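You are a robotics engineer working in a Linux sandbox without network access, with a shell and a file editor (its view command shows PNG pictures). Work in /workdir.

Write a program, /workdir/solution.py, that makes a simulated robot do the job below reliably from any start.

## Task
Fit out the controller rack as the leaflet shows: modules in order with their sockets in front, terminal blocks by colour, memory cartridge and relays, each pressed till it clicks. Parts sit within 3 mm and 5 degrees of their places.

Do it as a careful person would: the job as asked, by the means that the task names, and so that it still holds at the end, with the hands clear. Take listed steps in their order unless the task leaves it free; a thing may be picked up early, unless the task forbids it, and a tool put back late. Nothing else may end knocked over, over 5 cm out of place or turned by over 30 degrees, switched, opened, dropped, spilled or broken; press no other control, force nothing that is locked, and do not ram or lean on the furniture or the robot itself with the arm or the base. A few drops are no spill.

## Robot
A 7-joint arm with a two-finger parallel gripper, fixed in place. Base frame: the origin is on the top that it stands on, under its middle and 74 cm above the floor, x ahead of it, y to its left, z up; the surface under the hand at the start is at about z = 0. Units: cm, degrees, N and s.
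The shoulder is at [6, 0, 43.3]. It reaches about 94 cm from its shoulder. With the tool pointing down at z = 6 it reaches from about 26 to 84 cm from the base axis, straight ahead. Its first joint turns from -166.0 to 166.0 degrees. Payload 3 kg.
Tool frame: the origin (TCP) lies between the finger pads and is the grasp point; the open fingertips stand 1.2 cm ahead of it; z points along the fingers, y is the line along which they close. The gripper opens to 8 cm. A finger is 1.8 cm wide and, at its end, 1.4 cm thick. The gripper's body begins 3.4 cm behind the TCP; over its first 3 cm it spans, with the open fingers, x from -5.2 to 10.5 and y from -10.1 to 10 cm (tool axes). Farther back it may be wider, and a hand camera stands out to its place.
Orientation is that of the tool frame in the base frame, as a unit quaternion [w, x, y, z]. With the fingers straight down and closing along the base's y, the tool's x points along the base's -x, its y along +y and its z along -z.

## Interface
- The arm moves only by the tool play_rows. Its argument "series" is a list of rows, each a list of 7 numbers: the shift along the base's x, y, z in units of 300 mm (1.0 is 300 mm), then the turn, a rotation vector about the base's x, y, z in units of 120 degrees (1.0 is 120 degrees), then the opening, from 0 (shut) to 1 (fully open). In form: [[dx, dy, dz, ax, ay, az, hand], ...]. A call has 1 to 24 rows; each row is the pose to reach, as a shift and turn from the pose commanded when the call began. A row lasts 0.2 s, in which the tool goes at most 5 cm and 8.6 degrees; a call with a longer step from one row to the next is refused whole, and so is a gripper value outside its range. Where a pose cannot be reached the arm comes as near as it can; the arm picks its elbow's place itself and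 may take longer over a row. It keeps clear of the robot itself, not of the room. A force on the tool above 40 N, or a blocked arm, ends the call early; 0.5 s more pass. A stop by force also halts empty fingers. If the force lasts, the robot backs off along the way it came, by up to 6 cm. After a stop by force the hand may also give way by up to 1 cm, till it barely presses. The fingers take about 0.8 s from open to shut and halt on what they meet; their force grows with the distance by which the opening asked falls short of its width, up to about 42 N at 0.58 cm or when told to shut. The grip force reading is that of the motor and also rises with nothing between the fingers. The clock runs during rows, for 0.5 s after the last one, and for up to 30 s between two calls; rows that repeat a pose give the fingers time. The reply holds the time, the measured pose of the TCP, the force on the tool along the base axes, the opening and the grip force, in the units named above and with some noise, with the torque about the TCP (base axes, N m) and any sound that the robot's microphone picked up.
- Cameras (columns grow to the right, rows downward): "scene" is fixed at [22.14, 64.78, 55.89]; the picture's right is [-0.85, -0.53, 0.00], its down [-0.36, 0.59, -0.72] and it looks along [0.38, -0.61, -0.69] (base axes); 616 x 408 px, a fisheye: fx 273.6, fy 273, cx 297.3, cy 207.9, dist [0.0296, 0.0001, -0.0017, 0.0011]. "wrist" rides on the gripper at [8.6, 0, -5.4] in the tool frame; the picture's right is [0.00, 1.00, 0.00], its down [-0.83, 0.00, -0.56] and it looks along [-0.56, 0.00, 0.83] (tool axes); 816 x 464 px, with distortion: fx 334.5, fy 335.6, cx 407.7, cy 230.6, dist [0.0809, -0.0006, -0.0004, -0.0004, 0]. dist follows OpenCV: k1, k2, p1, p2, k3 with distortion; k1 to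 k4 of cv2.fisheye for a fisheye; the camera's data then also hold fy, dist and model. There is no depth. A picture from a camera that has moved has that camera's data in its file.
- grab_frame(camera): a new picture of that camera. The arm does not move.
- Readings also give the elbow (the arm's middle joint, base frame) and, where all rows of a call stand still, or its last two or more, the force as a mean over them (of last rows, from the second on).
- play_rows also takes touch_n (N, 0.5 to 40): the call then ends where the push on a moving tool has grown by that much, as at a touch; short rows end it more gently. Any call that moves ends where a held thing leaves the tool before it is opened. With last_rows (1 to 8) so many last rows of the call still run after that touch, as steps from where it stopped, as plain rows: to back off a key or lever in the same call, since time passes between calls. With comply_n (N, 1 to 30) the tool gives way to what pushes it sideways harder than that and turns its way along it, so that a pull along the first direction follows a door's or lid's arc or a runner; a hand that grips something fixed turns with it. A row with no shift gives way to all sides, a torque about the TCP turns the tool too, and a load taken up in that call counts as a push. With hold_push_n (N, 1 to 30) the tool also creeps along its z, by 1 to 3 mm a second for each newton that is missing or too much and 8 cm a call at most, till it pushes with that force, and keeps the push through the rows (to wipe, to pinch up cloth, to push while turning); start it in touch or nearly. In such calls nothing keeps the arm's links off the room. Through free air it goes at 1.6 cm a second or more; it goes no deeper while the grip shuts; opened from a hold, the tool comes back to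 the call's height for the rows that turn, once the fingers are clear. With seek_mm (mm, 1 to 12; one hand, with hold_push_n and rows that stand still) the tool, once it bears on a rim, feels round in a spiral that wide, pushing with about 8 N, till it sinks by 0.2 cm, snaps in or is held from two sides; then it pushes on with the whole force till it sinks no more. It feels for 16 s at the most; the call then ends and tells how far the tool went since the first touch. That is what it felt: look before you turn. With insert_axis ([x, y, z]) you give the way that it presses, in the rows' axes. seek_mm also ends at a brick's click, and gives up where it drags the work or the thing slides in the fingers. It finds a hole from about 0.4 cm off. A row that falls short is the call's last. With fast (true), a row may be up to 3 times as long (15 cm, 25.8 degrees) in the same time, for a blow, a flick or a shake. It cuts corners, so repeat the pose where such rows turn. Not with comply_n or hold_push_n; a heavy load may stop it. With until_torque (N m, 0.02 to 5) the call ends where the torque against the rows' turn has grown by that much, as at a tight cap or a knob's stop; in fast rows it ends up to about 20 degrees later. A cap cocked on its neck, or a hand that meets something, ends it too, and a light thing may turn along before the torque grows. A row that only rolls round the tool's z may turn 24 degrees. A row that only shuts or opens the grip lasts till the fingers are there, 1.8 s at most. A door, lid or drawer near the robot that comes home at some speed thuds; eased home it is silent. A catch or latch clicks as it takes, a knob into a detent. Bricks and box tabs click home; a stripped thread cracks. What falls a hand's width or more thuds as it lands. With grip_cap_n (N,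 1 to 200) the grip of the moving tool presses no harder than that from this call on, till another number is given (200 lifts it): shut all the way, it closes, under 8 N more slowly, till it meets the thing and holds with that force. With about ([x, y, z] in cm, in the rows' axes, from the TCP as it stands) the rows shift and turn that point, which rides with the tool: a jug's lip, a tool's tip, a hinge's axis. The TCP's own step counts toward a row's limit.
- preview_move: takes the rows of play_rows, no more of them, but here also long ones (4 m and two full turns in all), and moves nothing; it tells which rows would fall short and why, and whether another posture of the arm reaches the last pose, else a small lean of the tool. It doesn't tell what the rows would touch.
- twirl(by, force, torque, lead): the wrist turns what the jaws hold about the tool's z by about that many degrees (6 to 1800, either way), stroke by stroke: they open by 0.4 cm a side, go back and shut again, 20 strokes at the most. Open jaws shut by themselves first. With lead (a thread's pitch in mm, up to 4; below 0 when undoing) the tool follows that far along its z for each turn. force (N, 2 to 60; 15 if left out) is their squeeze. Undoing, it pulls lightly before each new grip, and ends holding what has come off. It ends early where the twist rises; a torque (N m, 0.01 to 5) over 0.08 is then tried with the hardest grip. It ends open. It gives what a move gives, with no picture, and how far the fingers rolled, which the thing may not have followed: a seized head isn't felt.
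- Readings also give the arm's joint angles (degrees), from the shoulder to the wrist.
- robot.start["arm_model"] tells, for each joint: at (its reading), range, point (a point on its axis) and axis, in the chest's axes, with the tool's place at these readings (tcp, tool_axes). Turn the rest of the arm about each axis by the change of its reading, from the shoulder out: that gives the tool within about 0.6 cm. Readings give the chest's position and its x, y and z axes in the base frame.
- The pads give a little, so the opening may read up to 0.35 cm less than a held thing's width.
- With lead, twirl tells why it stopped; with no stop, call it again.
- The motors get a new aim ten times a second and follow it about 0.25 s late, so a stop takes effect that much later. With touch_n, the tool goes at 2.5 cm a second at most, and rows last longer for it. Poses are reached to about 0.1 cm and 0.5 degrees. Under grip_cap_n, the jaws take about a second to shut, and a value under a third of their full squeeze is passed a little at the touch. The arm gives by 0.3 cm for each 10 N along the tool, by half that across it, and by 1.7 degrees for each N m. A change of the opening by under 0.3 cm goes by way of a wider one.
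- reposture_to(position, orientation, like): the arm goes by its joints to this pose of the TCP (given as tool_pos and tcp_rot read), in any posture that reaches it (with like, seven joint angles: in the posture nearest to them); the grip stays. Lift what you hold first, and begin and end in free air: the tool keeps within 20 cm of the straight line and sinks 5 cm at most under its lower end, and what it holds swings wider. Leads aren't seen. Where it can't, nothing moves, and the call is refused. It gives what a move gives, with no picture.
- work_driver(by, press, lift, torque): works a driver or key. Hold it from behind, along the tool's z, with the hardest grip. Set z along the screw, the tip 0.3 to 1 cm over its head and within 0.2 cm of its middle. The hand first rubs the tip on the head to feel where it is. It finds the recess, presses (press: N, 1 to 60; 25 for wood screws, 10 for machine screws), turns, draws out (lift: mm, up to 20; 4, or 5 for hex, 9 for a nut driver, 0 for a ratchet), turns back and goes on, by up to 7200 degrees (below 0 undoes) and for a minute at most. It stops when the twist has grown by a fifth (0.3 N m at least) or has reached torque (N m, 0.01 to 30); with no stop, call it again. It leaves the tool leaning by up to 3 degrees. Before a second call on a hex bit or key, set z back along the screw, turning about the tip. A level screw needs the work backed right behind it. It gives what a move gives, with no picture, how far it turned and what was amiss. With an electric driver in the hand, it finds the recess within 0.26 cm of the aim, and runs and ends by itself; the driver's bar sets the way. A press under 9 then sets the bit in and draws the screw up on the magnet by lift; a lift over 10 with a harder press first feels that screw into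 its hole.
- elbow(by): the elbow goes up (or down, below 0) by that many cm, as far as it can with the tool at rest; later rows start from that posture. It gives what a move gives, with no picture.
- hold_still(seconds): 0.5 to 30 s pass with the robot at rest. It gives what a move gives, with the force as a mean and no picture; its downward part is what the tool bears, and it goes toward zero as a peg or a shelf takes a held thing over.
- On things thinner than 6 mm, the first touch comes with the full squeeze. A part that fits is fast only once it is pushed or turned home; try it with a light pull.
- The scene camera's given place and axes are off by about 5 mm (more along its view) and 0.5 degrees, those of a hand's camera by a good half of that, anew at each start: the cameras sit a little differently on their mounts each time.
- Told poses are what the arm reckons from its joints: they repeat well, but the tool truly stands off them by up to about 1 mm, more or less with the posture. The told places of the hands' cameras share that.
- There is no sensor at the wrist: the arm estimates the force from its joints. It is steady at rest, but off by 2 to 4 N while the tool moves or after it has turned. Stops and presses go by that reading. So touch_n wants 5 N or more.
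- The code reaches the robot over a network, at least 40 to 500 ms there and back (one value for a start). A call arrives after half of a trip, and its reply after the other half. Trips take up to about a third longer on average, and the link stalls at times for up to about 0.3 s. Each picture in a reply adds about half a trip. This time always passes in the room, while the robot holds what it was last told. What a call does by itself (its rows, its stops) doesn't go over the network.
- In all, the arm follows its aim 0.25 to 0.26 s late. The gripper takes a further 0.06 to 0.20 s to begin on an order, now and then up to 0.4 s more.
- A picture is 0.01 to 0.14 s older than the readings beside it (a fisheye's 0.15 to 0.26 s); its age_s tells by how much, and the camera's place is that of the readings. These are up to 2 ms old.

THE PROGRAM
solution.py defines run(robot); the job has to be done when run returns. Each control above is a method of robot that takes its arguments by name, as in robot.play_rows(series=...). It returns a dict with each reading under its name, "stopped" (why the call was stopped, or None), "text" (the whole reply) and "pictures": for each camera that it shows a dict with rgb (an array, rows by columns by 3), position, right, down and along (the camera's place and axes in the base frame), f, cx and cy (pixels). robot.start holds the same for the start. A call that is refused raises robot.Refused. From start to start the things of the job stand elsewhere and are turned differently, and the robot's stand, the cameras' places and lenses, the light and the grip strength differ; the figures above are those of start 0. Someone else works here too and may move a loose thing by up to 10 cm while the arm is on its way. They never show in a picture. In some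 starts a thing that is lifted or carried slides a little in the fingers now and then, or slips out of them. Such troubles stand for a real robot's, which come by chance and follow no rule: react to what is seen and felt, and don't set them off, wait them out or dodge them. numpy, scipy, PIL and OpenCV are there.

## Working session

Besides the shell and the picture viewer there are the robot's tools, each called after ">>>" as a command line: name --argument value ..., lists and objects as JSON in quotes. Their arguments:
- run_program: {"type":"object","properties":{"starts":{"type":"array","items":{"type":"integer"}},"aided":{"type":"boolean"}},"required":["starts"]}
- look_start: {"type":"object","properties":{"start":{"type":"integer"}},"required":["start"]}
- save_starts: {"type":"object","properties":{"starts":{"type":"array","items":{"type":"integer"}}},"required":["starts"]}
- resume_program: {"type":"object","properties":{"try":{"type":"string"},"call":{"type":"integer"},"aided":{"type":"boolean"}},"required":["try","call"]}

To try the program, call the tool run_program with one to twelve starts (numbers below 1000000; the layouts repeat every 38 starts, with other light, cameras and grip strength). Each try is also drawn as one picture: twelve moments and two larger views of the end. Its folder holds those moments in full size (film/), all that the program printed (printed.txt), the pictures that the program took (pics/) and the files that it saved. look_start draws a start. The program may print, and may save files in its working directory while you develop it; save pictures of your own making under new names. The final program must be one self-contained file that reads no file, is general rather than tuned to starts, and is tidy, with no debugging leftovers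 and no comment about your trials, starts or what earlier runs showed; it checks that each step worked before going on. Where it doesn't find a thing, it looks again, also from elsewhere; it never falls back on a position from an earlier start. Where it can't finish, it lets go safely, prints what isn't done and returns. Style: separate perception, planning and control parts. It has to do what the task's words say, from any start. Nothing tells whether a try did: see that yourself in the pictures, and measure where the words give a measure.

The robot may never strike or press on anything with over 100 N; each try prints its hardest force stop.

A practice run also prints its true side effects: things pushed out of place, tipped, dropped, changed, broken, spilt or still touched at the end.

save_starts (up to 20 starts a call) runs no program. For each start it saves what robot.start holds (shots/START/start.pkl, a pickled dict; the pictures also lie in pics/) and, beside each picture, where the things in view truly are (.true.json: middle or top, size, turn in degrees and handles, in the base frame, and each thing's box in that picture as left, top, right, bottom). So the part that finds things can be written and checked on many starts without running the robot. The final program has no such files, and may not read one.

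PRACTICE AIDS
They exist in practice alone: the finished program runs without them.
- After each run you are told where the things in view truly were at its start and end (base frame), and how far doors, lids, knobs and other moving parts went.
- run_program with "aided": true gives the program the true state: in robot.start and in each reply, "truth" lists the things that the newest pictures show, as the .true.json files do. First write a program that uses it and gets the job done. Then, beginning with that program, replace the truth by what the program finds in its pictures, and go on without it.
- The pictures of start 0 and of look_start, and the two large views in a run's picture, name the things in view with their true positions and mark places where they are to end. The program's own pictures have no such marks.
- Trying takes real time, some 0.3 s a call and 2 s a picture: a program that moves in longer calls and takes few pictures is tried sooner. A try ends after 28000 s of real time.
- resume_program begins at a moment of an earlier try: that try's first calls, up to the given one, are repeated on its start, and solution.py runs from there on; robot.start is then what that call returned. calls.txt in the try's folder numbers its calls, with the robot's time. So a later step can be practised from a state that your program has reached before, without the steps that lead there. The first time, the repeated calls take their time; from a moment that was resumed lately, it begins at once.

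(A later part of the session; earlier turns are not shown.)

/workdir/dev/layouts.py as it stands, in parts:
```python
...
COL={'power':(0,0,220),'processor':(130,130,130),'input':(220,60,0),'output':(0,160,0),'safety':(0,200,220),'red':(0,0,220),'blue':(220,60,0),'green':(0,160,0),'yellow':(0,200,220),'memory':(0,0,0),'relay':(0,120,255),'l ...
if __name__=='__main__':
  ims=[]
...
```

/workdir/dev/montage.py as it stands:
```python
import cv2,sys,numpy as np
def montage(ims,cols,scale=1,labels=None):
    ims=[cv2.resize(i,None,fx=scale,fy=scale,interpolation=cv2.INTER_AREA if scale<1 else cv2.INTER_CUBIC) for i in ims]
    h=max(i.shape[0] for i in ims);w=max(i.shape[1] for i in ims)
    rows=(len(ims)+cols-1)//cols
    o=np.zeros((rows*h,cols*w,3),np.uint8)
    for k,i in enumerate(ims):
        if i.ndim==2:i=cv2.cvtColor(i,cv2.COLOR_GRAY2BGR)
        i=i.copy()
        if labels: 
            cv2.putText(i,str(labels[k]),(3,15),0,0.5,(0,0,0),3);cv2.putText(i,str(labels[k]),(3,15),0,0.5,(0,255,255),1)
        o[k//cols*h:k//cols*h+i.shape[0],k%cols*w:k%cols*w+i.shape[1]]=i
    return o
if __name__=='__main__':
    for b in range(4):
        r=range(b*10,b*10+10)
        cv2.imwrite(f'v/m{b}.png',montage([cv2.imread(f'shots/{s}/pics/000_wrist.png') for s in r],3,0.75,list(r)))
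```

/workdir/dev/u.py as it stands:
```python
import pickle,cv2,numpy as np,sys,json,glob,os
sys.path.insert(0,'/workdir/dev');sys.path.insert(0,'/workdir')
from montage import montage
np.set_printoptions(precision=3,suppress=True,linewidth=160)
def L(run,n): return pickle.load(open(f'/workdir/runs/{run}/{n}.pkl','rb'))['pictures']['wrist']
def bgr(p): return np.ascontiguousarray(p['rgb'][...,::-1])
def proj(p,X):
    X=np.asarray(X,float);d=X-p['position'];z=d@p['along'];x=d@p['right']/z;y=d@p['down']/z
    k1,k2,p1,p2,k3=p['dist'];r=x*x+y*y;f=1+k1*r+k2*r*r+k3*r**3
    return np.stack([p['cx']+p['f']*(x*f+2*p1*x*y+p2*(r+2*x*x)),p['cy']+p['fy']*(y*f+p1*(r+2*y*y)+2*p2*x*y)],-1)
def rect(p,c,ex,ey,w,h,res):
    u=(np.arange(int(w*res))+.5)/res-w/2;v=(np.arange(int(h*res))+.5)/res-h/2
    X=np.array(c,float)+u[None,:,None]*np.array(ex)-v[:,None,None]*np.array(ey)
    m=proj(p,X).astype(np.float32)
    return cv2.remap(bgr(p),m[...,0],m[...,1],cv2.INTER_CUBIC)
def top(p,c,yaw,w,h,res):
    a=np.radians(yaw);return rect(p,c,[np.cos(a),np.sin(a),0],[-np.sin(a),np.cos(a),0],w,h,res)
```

View /workdir/v/a.png

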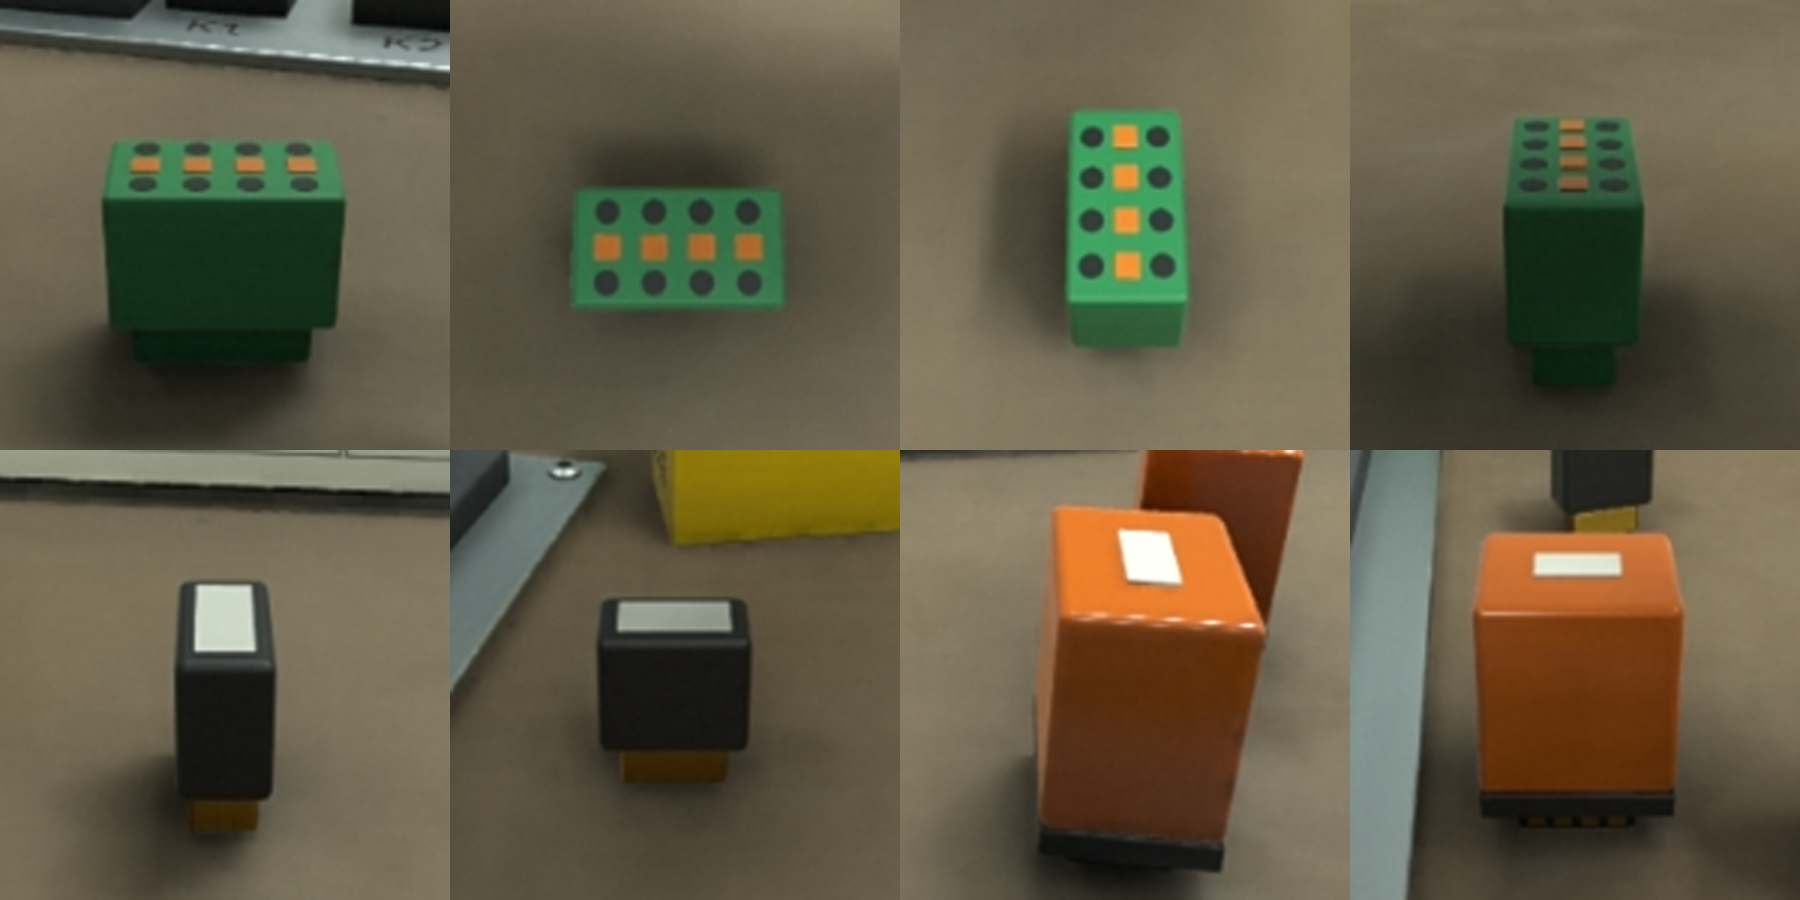

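View /workdir/v/b.png

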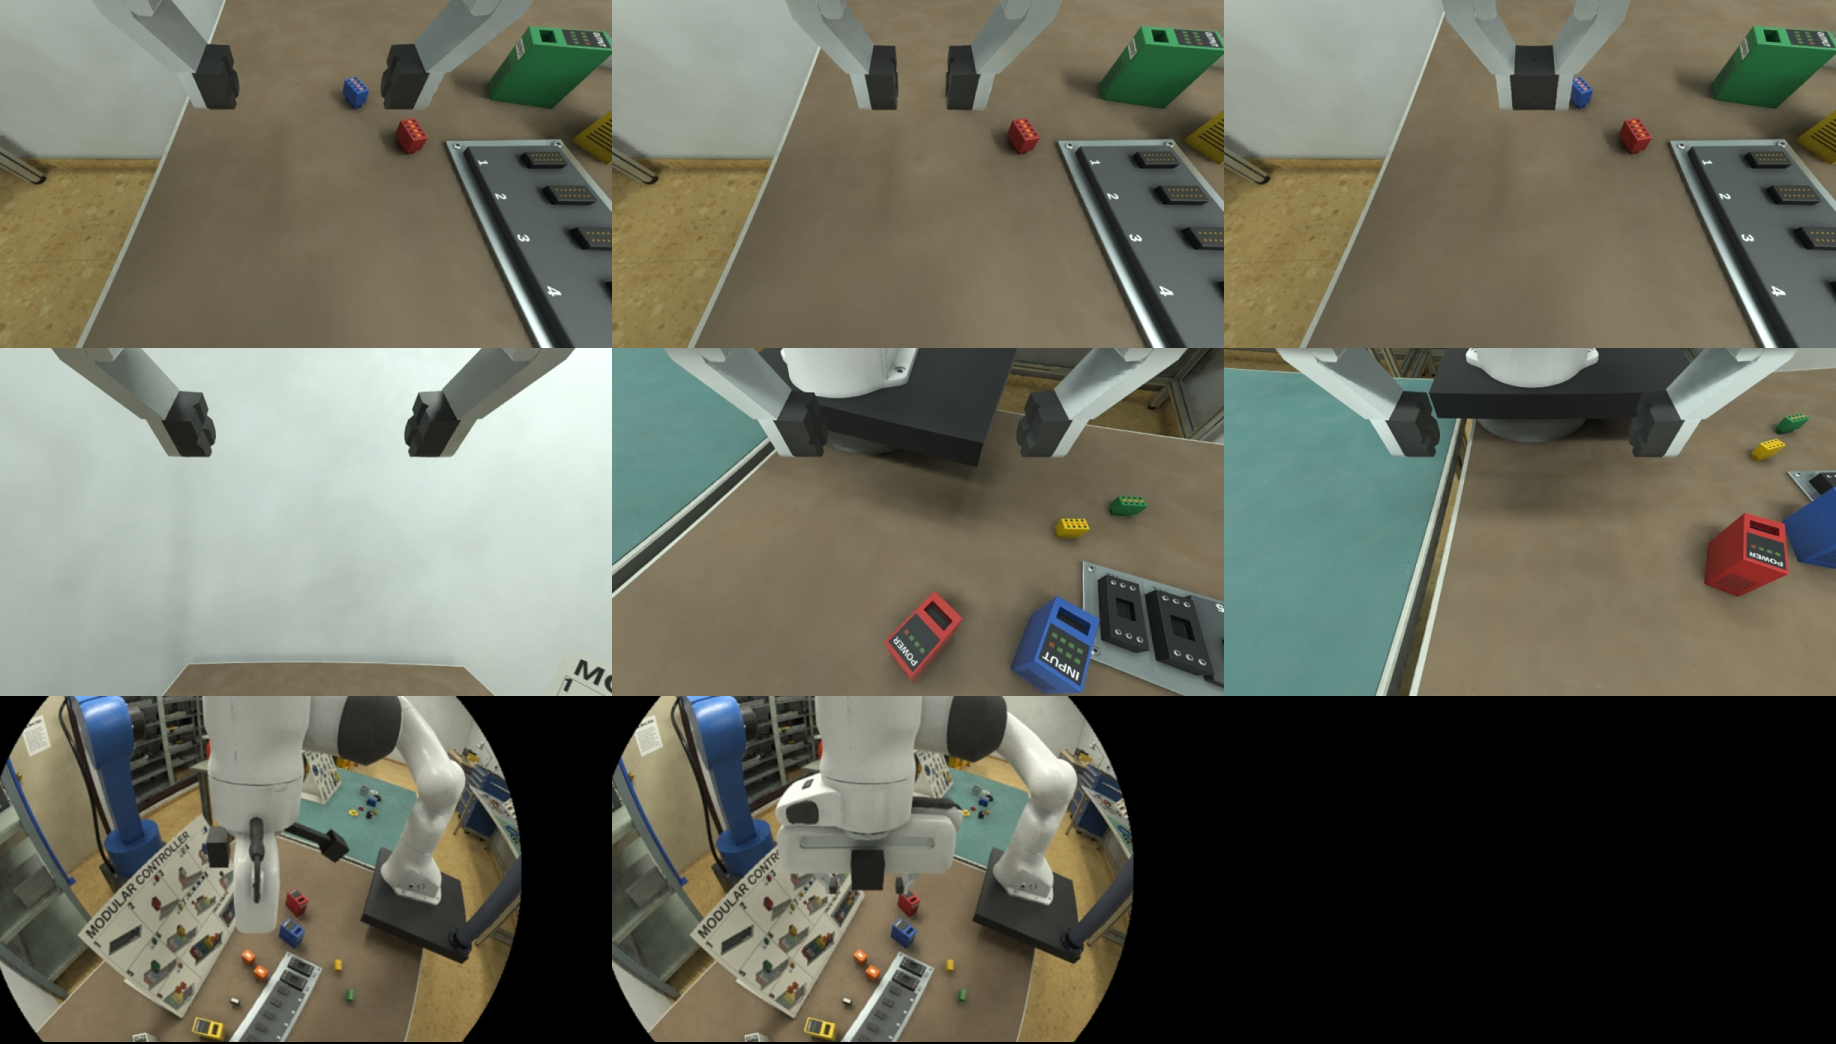

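```bash
cd /workdir; cat > dev/geofit.py <<'E'
# development only: fits dimensions + hand-eye on many views
from u import *
from scipy.optimize import least_squares
from scipy.spatial.transform import Rotation as Rot
import itertools
def rv(v): return Rot.from_rotvec(v).as_matrix()
def cam(p,c):
    R=np.stack([p['right'],p['down'],p['along']],1);U,_,V=np.linalg.svd(R);R=U@V
    q=dict(p);q['position']=p['position']+R@c[:3];R=R@rv(np.radians(c[3:6]));q['right'],q['down'],q['along']=R.T
    if len(c)>6: q['f']=p['f']*(1+c[6]/100);q['fy']=p['fy']*(1+c[6]/100)
    return q
def edges(boxes,decals,counts=None,step=0.6):
    E=[];cn=[];k=0
    def add(a,b,n1,n2,r):
        nonlocal k
        n=counts[k] if counts else max(1,int(round(np.linalg.norm(b-a)/step)));k+=1;cn.append(n)
        l=np.linalg.norm(b-a);d=(b-a)/l;m=min(0.12,l*.25)
        t=m+(np.arange(n)+.5)/n*(l-2*m)
        E.append(np.hstack([a+t[:,None]*d,np.tile(np.r_[d,n1,n2,r,(l-2*m)/n/2],(n,1))]))
    I=np.eye(3)
    for lo,hi,r in boxes:
        B=np.array([lo,hi],float)
        for ax in range(3):
            i,j=(ax+1)%3,(ax+2)%3
            for si,sj in itertools.product((0,1),repeat=2):
                a=B[0].copy();a[i]=B[si,i];a[j]=B[sj,j];b=a.copy();b[ax]=B[1,ax]
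                add(a,b,I[i]*(2*si-1),I[j]*(2*sj-1),r)
    for x0,y0,x1,y1,z in decals:
        c=np.array([[x0,y0,z],[x1,y0,z],[x1,y1,z],[x0,y1,z]],float)
        for i in range(4): add(c[i],c[(i+1)%4],I[2],I[2],0)
    return np.vstack(E),cn
def surf(E,eye):
    P,D,N1,N2,r=E[:,:3],E[:,3:6],E[:,6:9],E[:,9:12],E[:,12:13]
    v=eye-P;v/=np.linalg.norm(v,axis=1,keepdims=True);a=(v*N1).sum(1,keepdims=True);b=(v*N2).sum(1,keepdims=True)
    n=np.where(a*b<0,N1*abs(b)+N2*abs(a),N1+N2);n/=np.linalg.norm(n,axis=1,keepdims=True)
    return P+r*(n-N1-N2),a[:,0],b[:,0]
def hidden(P,eye,boxes):
    h=np.zeros(len(P),bool);d=eye-P+1e-9
    for lo,hi,r in boxes:
        t0=(np.array(lo)+.02-P)/d;t1=(np.array(hi)-.02-P)/d
        a=np.minimum(t0,t1).max(1);b=np.maximum(t0,t1).min(1);h|=(a<b)&(b>0)
    return h
def T(x):
    return Rot.from_euler('z',x[2],degrees=True).as_matrix(),np.array([x[0],x[1],0])
def measure(q,E,boxes,pose,Rg):
    R,t=T(pose);eye=R.T@(q['position']-t);P,a,b=surf(E,eye)
    ok=(np.maximum(a,b)>.1)&~hidden(E[:,:3],eye,boxes)&~((np.minimum(a,b)>0)&(np.minimum(a,b)<.25))
    h=E[:,13:14]*E[:,3:6]
    u=proj(q,P@R.T+t);d=(proj(q,(P+h)@R.T+t)-proj(q,(P-h)@R.T+t))/2
    n=d[:,::-1]*[1,-1];n/=np.linalg.norm(n,axis=1,keepdims=True)+1e-9
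    ok&=(u[:,0]>8)&(u[:,0]<808)&(u[:,1]>8)&(u[:,1]<456)&~((u[:,1]>312)&(abs(u[:,0]-408)>120))&(np.linalg.norm(d,axis=1)>1)
    s=np.arange(-Rg-1,Rg+1.01,.25)
    g=(u[:,None,None]+np.linspace(-1,1,9)[None,:,None,None]*d[:,None,None]+s[None,None,:,None]*n[:,None,None]).astype(np.float32)
    im=cv2.remap(q['rgb'].astype(np.float32),g[...,0].reshape(len(u),-1),g[...,1].reshape(len(u),-1),cv2.INTER_CUBIC).reshape(len(u),9,-1,3).mean(1)
    G=np.linalg.norm(im[:,6:]-im[:,:-6],axis=2);ss=s[3:-3]
    pk=(G[:,1:-1]>G[:,:-2])&(G[:,1:-1]>=G[:,2:]);sc=pk*G[:,1:-1]*np.exp(-(ss[1:-1]/Rg)**2*1.5);k=sc.argmax(1)+1;i=np.arange(len(u))
    ok&=(sc.max(1)>0)&(G[i,k]>9)
    off=ss[k]+.25*.5*(G[i,k-1]-G[i,k+1])/(G[i,k-1]-2*G[i,k]+G[i,k+1]-1e-9)
    return np.nonzero(ok)[0],(u+off[:,None]*n)[ok],n[ok],np.minimum(1,G[i,k]/30)[ok]
def fit(views,model,g0,pose,c,fitc=True,rs=(6,4,3,2,2),fixed=(),perview=0.):
    names=[k for k in g0 if k not in fixed];ng=len(names);nc=len(c)
    x=np.r_[[g0[k] for k in names],pose,c,np.zeros(3*len(views)*(perview>0))];x0=x.copy()
    G=lambda x:{**g0,**dict(zip(names,x[:ng]))}
    def Q(x,i):
        q=cam(views[i],x[ng+3:ng+3+nc])
        if perview: q['position']=q['position']+x[ng+3+nc+3*i:][:3]
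        return q
    _,cn=edges(*model(g0))
    for it,Rg in enumerate(rs):
        B,D=model(G(x));E,_=edges(B,D,cn)
        M=[measure(Q(x,i),E,B,x[ng:ng+3],Rg) for i in range(len(views))]
        def res(x):
            E,_=edges(*model(G(x)),cn);R,t=T(x[ng:ng+3]);o=[]
            for i,(k,u,n,w) in enumerate(M):
                q=Q(x,i);P=surf(E[k],R.T@(q['position']-t))[0]
                o.append(((proj(q,P@R.T+t)-u)*n).sum(1)*w)
            return np.concatenate(o+[(x-x0)[:ng]*(10 if it==0 else 1),(x-x0)[ng+3:ng+3+nc]*(.3 if fitc else 1e3),x[ng+3+nc:]*.3/max(perview,1e-9)])
        r=least_squares(res,x,loss='cauchy',f_scale=Rg/5,max_nfev=12);x=r.x
    print('n',len(r.fun),'med',np.median(abs(r.fun)),'pose',x[ng:ng+3],'cam',x[ng+3:ng+3+nc]);print({k:round(float(v),3) for k,v in G(x).items()})
    if perview: print(x[ng+3+nc:].reshape(-1,3).T)
    ims=[]
    for i,(k,u,n,w) in enumerate(M):
        q=Q(x,i);im=cv2.resize(bgr(q),None,fx=3,fy=3,interpolation=cv2.INTER_CUBIC);R,t=T(x[ng:ng+3])
        uu=proj(q,surf(E[k],R.T@(q['position']-t))[0]@R.T+t)
        for a,b in zip(uu,u):
            cv2.circle(im,tuple(((a*3+1)*16).astype(int)),24,(0,0,255) if np.linalg.norm(a-b)>.7 else (255,0,255),-1,16,4)
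        lo=np.maximum(uu.min(0)*3-20,0).astype(int);hi=(uu.max(0)*3+20).astype(int);ims.append(im[lo[1]:hi[1],lo[0]:hi[0]])
    return x[ng:ng+3],x[ng+3:ng+3+nc],ims
def rack(g):
    B=[((-g['px'],-g['py'],0),(g['px'],g['py'],g['pz']),.03),((g['bx0'],g['by0'],g['pz']),(g['bx1'],g['by1'],g['bz']),g['br'])];D=[]
    for i in range(5):
        x=g['c0']+i*g['cp'];B.append(((x-g['cw'],g['cy']-g['cl'],g['bz']),(x+g['cw'],g['cy']+g['cl'],g['cz']),.06))
    for x in (g['k1'],g['k2']):
        B.append(((x-g['kw'],g['ky']-g['kl'],g['pz']),(x+g['kw'],g['ky']+g['kl'],g['kz']),0));D.append((x-g['hw'],g['hy']-g['hl'],x+g['hw'],g['hy']+g['hl'],g['kz']))
    return B,D
if __name__=='__main__':
    V=[L('005_start0',f'r{i}') for i in range(8)]+[L('004_start0',n) for n in ('b1','b2','b3')]
    g=dict(px=13.95,py=5.17,pz=.3,bx0=-12.3,bx1=5.1,by0=-4.15,by1=3.3,bz=1.3,br=.08,c0=-10.4,cp=3.4,cw=.68,cy=1.0,cl=1.3,cz=1.9,k1=6.85,k2=11.05,kw=1.35,kl=3.1,ky=0,kz=2.0,hw=.73,hl=.93,hy=0)
    pose,c,ims=fit(V,rack,g,[23.55,49.8,-90],np.zeros(7),rs=(7,5,3,2,2))
    pose,c,ims=fit(V,rack,g,pose,c,rs=(3,2,2),perview=.05)
    cv2.imwrite('v/a.png',montage([ims[i] for i in (2,3,7,8)],2,.6))
E
time python3 dev/geofit.py
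```

```text
n 3653 med 0.1985195542240778 pose [ 23.929  50.041 -89.895] cam [ 0.073  0.319 -0.139 -0.091  0.332 -0.144 -0.441]
{'px': 14.003, 'py': 5.172, 'pz': 0.35, 'bx0': -12.443, 'bx1': 5.435, 'by0': -4.22, 'by1': 3.415, 'bz': 1.405, 'br': 0.216, 'c0': -10.425, 'cp': 3.41, 'cw': 0.704, 'cy': 0.91, 'cl': 1.307, 'cz': 2.067, 'k1': 7.029, 'k2': 11.245, 'kw': 1.389, 'kl': 3.184, 'ky': 0.001, 'kz': 1.932, 'hw': 0.746, 'hl': 0.95, 'hy': 0.009}
n 3783 med 0.11350913669239919 pose [ 23.937  50.038 -89.968] cam [ 0.13   0.141  0.082 -0.18   0.203 -0.089  0.285]
{'px': 13.933, 'py': 5.15, 'pz': 0.06, 'bx0': -12.379, 'bx1': 5.193, 'by0': -4.198, 'by1': 3.392, 'bz': 1.102, 'br': 0.193, 'c0': -10.381, 'cp': 3.395, 'cw': 0.702, 'cy': 0.902, 'cl': 1.298, 'cz': 1.756, 'k1': 6.991, 'k2': 11.184, 'kw': 1.381, 'kl': 3.173, 'ky': -0.004, 'kz': 1.639, 'hw': 0.741, 'hl': 0.945, 'hy': 0.002}
[[ 0.024  0.036 -0.084 -0.011 -0.003 -0.025 -0.008  0.06  -0.035  0.135 -0.005]
 [ 0.018 -0.011 -0.019  0.009 -0.002  0.023 -0.004  0.005 -0.022  0.002  0.002]
 [ 0.002  0.02  -0.02   0.012 -0.009  0.004 -0.005 -0.039 -0.012  0.002 -0.004]]
real	0m13.723s
user	0m19.213s
sys	0m0.410s
```

View /workdir/v/a.png

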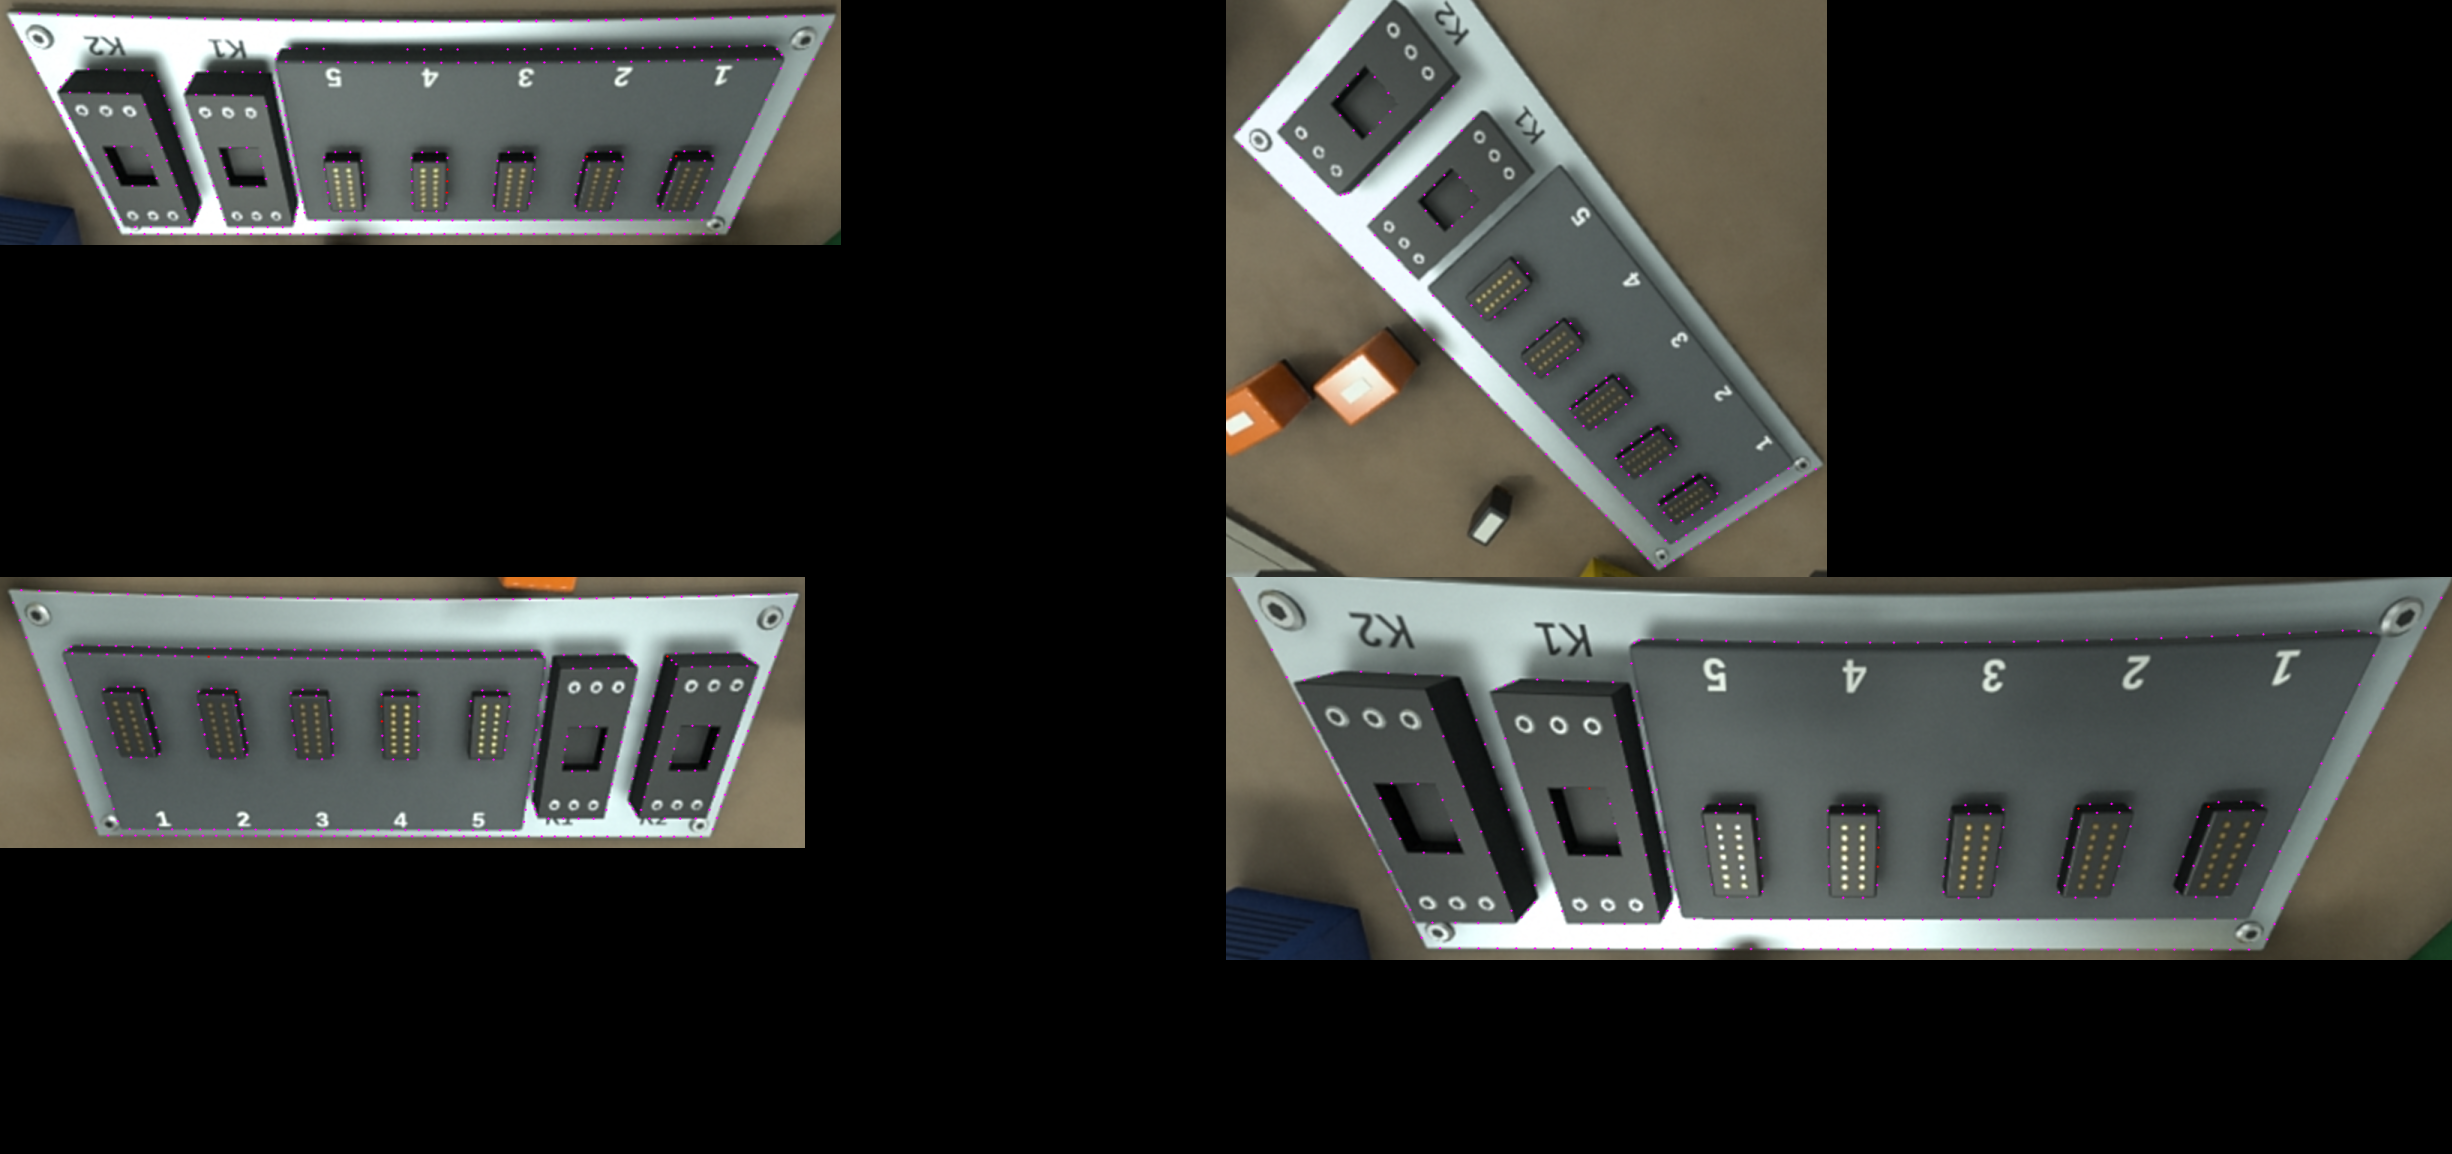

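```bash
cd /workdir; cat > dev/g2.py <<'E'
from geofit import *
V=[L('005_start0',f'r{i}') for i in range(8)]+[L('004_start0',n) for n in ('b1','b2','b3')]
g=dict(px=14,py=5.2,pz=.3,bx0=-12.4,bx1=5.2,by0=-4.2,by1=3.4,bz=1.3,br=.15,c0=-10.4,cp=3.4,cw=.7,cy=.9,cl=1.3,cz=2.0,k1=7,k2=11.2,kw=1.4,kl=3.2,ky=0,kz=1.9,hw=.75,hl=.95,hy=0)
c=np.array([0.1,0.32,-0.14,-0.1,0.25,-0.1,0]);pose=[23.93,50.04,-89.95]
fit(V,rack,g,pose,c,rs=(3,2,2),perview=.03,fixed=('cp',))
pose,c,ims=fit(V,rack,g,pose,c[:6],rs=(3,2,2),perview=.03,fixed=('cp',))
pose,c,ims=fit(V,rack,g,pose,c[:6],rs=(3,2,2),perview=.03,fixed=g)
def module(g):
    return [((-g['w'],-g['l'],0),(g['w'],g['l'],g['h']),g['r'])],[(-g['lw'],g['l0'],g['lw'],g['l1'],g['h']),(-g['sw'],g['sy']-g['sl'],g['sw'],g['sy']+g['sl'],g['h'])]
def small(g):
    return [((-g['w'],-g['l'],g['z']),(g['w'],g['l'],g['h']),g['r']),((-g['pw'],-g['pl'],0),(g['pw'],g['pl'],g['z']+.1),.04)],([(-g['lw'],-g['ll'],g['lw'],g['ll'],g['h']+.02)] if 'lw' in g else [])
def relay(g):
    B,D=small(g);B[0]=((-g['w'],-g['l'],g['z2']),)+B[0][1:];return B+[((-g['w'],-g['l'],g['z']),(g['w'],g['l'],g['z2']),.02)],D
R='006_start0';I=[]
kw=dict(fitc=False,perview=.03,rs=(6,4,3,2,2))
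I+=fit([L('004_start0',n) for n in ('c1','c2','a5')],module,dict(w=1.6,l=2.9,h=6.2,r=.05,lw=1.35,l0=-.35,l1=2.65,sw=1.2,sy=-1.55,sl=.55),[33.6,63.7,-68],c,**kw)[2]
I+=fit([L('004_start0',n) for n in ('c4','a1','a5')],module,dict(w=1.6,l=2.9,h=6.2,r=.05,lw=1.35,l0=-.35,l1=2.65,sw=.9,sy=-1.55,sl=.5),[41.8,75.9,-126],c,**kw)[2][:1]
I+=fit([L(R,n) for n in ('g0','g1','g2','g3')],small,dict(w=1.35,l=.75,h=2.5,z=.7,r=.08,pw=1.1,pl=.45),[9.7,40.3,-76],c,**kw)[2]
I+=fit([L(R,n) for n in ('m0','m1')]+[L('004_start0','c1')],small,dict(w=1.1,l=.6,h=2.7,z=.7,r=.12,pw=.8,pl=.4,lw=.85,ll=.38),[33.1,54.8,14],c,**kw)[2]
I+=fit([L(R,n) for n in ('k0','k1')]+[L('004_start0','a4'),L('004_start0','b3')],relay,dict(w=1.1,l=1.4,h=4.1,z=.7,z2=1.1,r=.15,pw=.7,pl=.9,lw=.3,ll=.6),[31.6,45.9,-95],c,**kw)[2]
cv2.imwrite('v/a.png',montage([cv2.resize(i,None,fx=330/max(i.shape),fy=330/max(i.shape)) for i in I],5,1))
E
time python3 dev/g2.py
```

```text
n 3908 med 0.11340221523027658 pose [ 23.939  50.04  -89.968] cam [ 0.128  0.148  0.045 -0.184  0.204 -0.089  0.288]
{'px': 13.954, 'py': 5.158, 'pz': 0.062, 'bx0': -12.398, 'bx1': 5.201, 'by0': -4.205, 'by1': 3.398, 'bz': 1.105, 'br': 0.193, 'c0': -10.397, 'cp': 3.4, 'cw': 0.703, 'cy': 0.904, 'cl': 1.3, 'cz': 1.76, 'k1': 7.002, 'k2': 11.201, 'kw': 1.383, 'kl': 3.178, 'ky': -0.003, 'kz': 1.644, 'hw': 0.742, 'hl': 0.946, 'hy': 0.002}
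[[ 0.022  0.034 -0.086 -0.013 -0.002 -0.021 -0.003  0.066 -0.03   0.127  0.002]
 [ 0.021 -0.007 -0.017  0.008 -0.005  0.021 -0.003  0.005 -0.02   0.005 -0.006]
 [ 0.004  0.026 -0.019  0.018 -0.003  0.009 -0.001 -0.036 -0.018  0.002 -0.019]]
n 3908 med 0.11396016614872878 pose [ 23.946  50.039 -89.972] cam [ 0.125  0.157  0.112 -0.154  0.206 -0.086]
{'px': 13.955, 'py': 5.157, 'pz': 0.056, 'bx0': -12.399, 'bx1': 5.203, 'by0': -4.204, 'by1': 3.398, 'bz': 1.1, 'br': 0.198, 'c0': -10.397, 'cp': 3.4, 'cw': 0.703, 'cy': 0.904, 'cl': 1.3, 'cz': 1.754, 'k1': 7.003, 'k2': 11.201, 'kw': 1.382, 'kl': 3.178, 'ky': -0.003, 'kz': 1.638, 'hw': 0.741, 'hl': 0.946, 'hy': 0.002}
[[ 0.032  0.047 -0.077 -0.005  0.002 -0.02  -0.001  0.069 -0.034  0.137 -0.012]
 [ 0.021 -0.009 -0.016  0.011 -0.002  0.02  -0.006  0.002 -0.019  0.006 -0.005]
 [ 0.     0.019 -0.021  0.013 -0.01   0.003 -0.007 -0.039 -0.006  0.004  0.001]]
n 3889 med 0.25532300645288547 pose [ 23.926  50.038 -89.861] cam [ 0.163  0.187 -0.168 -0.322  0.154 -0.21 ]
{'px': 14.0, 'py': 5.2, 'pz': 0.3, 'bx0': -12.4, 'bx1': 5.2, 'by0': -4.2, 'by1': 3.4, 'bz': 1.3, 'br': 0.15, 'c0': -10.4, 'cp': 3.4, 'cw': 0.7, 'cy': 0.9, 'cl': 1.3, 'cz': 2.0, 'k1': 7.0, 'k2': 11.2, 'kw': 1.4, 'kl': 3.2, 'ky': 0.0, 'kz': 1.9, 'hw': 0.75, 'hl': 0.95, 'hy': 0.0}
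[[-0.019 -0.005 -0.013 -0.011 -0.016 -0.054  0.011  0.012  0.02   0.036  0.061]
 [ 0.026  0.026 -0.015  0.006  0.     0.014 -0.004  0.003 -0.023 -0.005 -0.036]
 [ 0.02   0.052 -0.012 -0.001 -0.032 -0.003  0.008 -0.025 -0.011  0.006  0.011]]
n 272 med 0.12793242144048508 pose [ 33.469  63.726 -67.866] cam [ 0.163  0.187 -0.168 -0.322  0.154 -0.21 ]
{'w': 1.589, 'l': 2.888, 'h': 6.148, 'r': 0.038, 'lw': 1.39, 'l0': -0.388, 'l1': 2.597, 'sw': 1.132, 'sy': -1.614, 'sl': 0.54}
[[ 0.022 -0.058  0.002]
 [-0.007  0.051 -0.014]
 [ 0.011  0.005 -0.002]]
n 233 med 0.09622164287854508 pose [  41.681   75.988 -125.547] cam [ 0.163  0.187 -0.168 -0.322  0.154 -0.21 ]
{'w': 1.653, 'l': 2.91, 'h': 6.119, 'r': 0.105, 'lw': 1.384, 'l0': -0.402, 'l1': 2.888, 'sw': 0.814, 'sy': -1.611, 'sl': 0.478}
[[ 0.013 -0.031  0.008]
 [-0.005  0.038 -0.018]
 [-0.018  0.016 -0.008]]
n 108 med 0.09908431512306615 pose [  9.531  40.376 -75.657] cam [ 0.163  0.187 -0.168 -0.322  0.154 -0.21 ]
{'w': 1.359, 'l': 0.739, 'h': 2.458, 'z': 0.583, 'r': 0.183, 'pw': 1.092, 'pl': 0.495}
[[-0.006  0.008 -0.01   0.008]
 [-0.07  -0.012  0.06   0.16 ]
 [ 0.03   0.012 -0.022  0.003]]
n 116 med 0.11582054765245811 pose [32.997 54.815 14.241] cam [ 0.163  0.187 -0.168 -0.322  0.154 -0.21 ]
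{'w': 1.085, 'l': 0.481, 'h': 2.572, 'z': 0.557, 'r': 0.116, 'pw': 0.788, 'pl': 0.533, 'lw': 0.812, 'll': 0.465}
[[-0.003  0.076 -0.016]
 [-0.013 -0.008  0.033]
 [ 0.009 -0.037 -0.017]]
n 233 med 0.1427568218149835 pose [ 31.474  45.981 -94.753] cam [ 0.163  0.187 -0.168 -0.322  0.154 -0.21 ]
{'w': 1.093, 'l': 1.388, 'h': 4.075, 'z': 1.009, 'z2': 0.941, 'r': 0.15, 'pw': 0.768, 'pl': 0.831, 'lw': 0.308, 'll': 0.607}
[[-0.007 -0.002  0.016 -0.005]
 [-0.016 -0.045  0.09   0.027]
 [ 0.014  0.085 -0.014 -0.012]]
real	0m24.744s
user	0m30.913s
sys	0m0.421s
```

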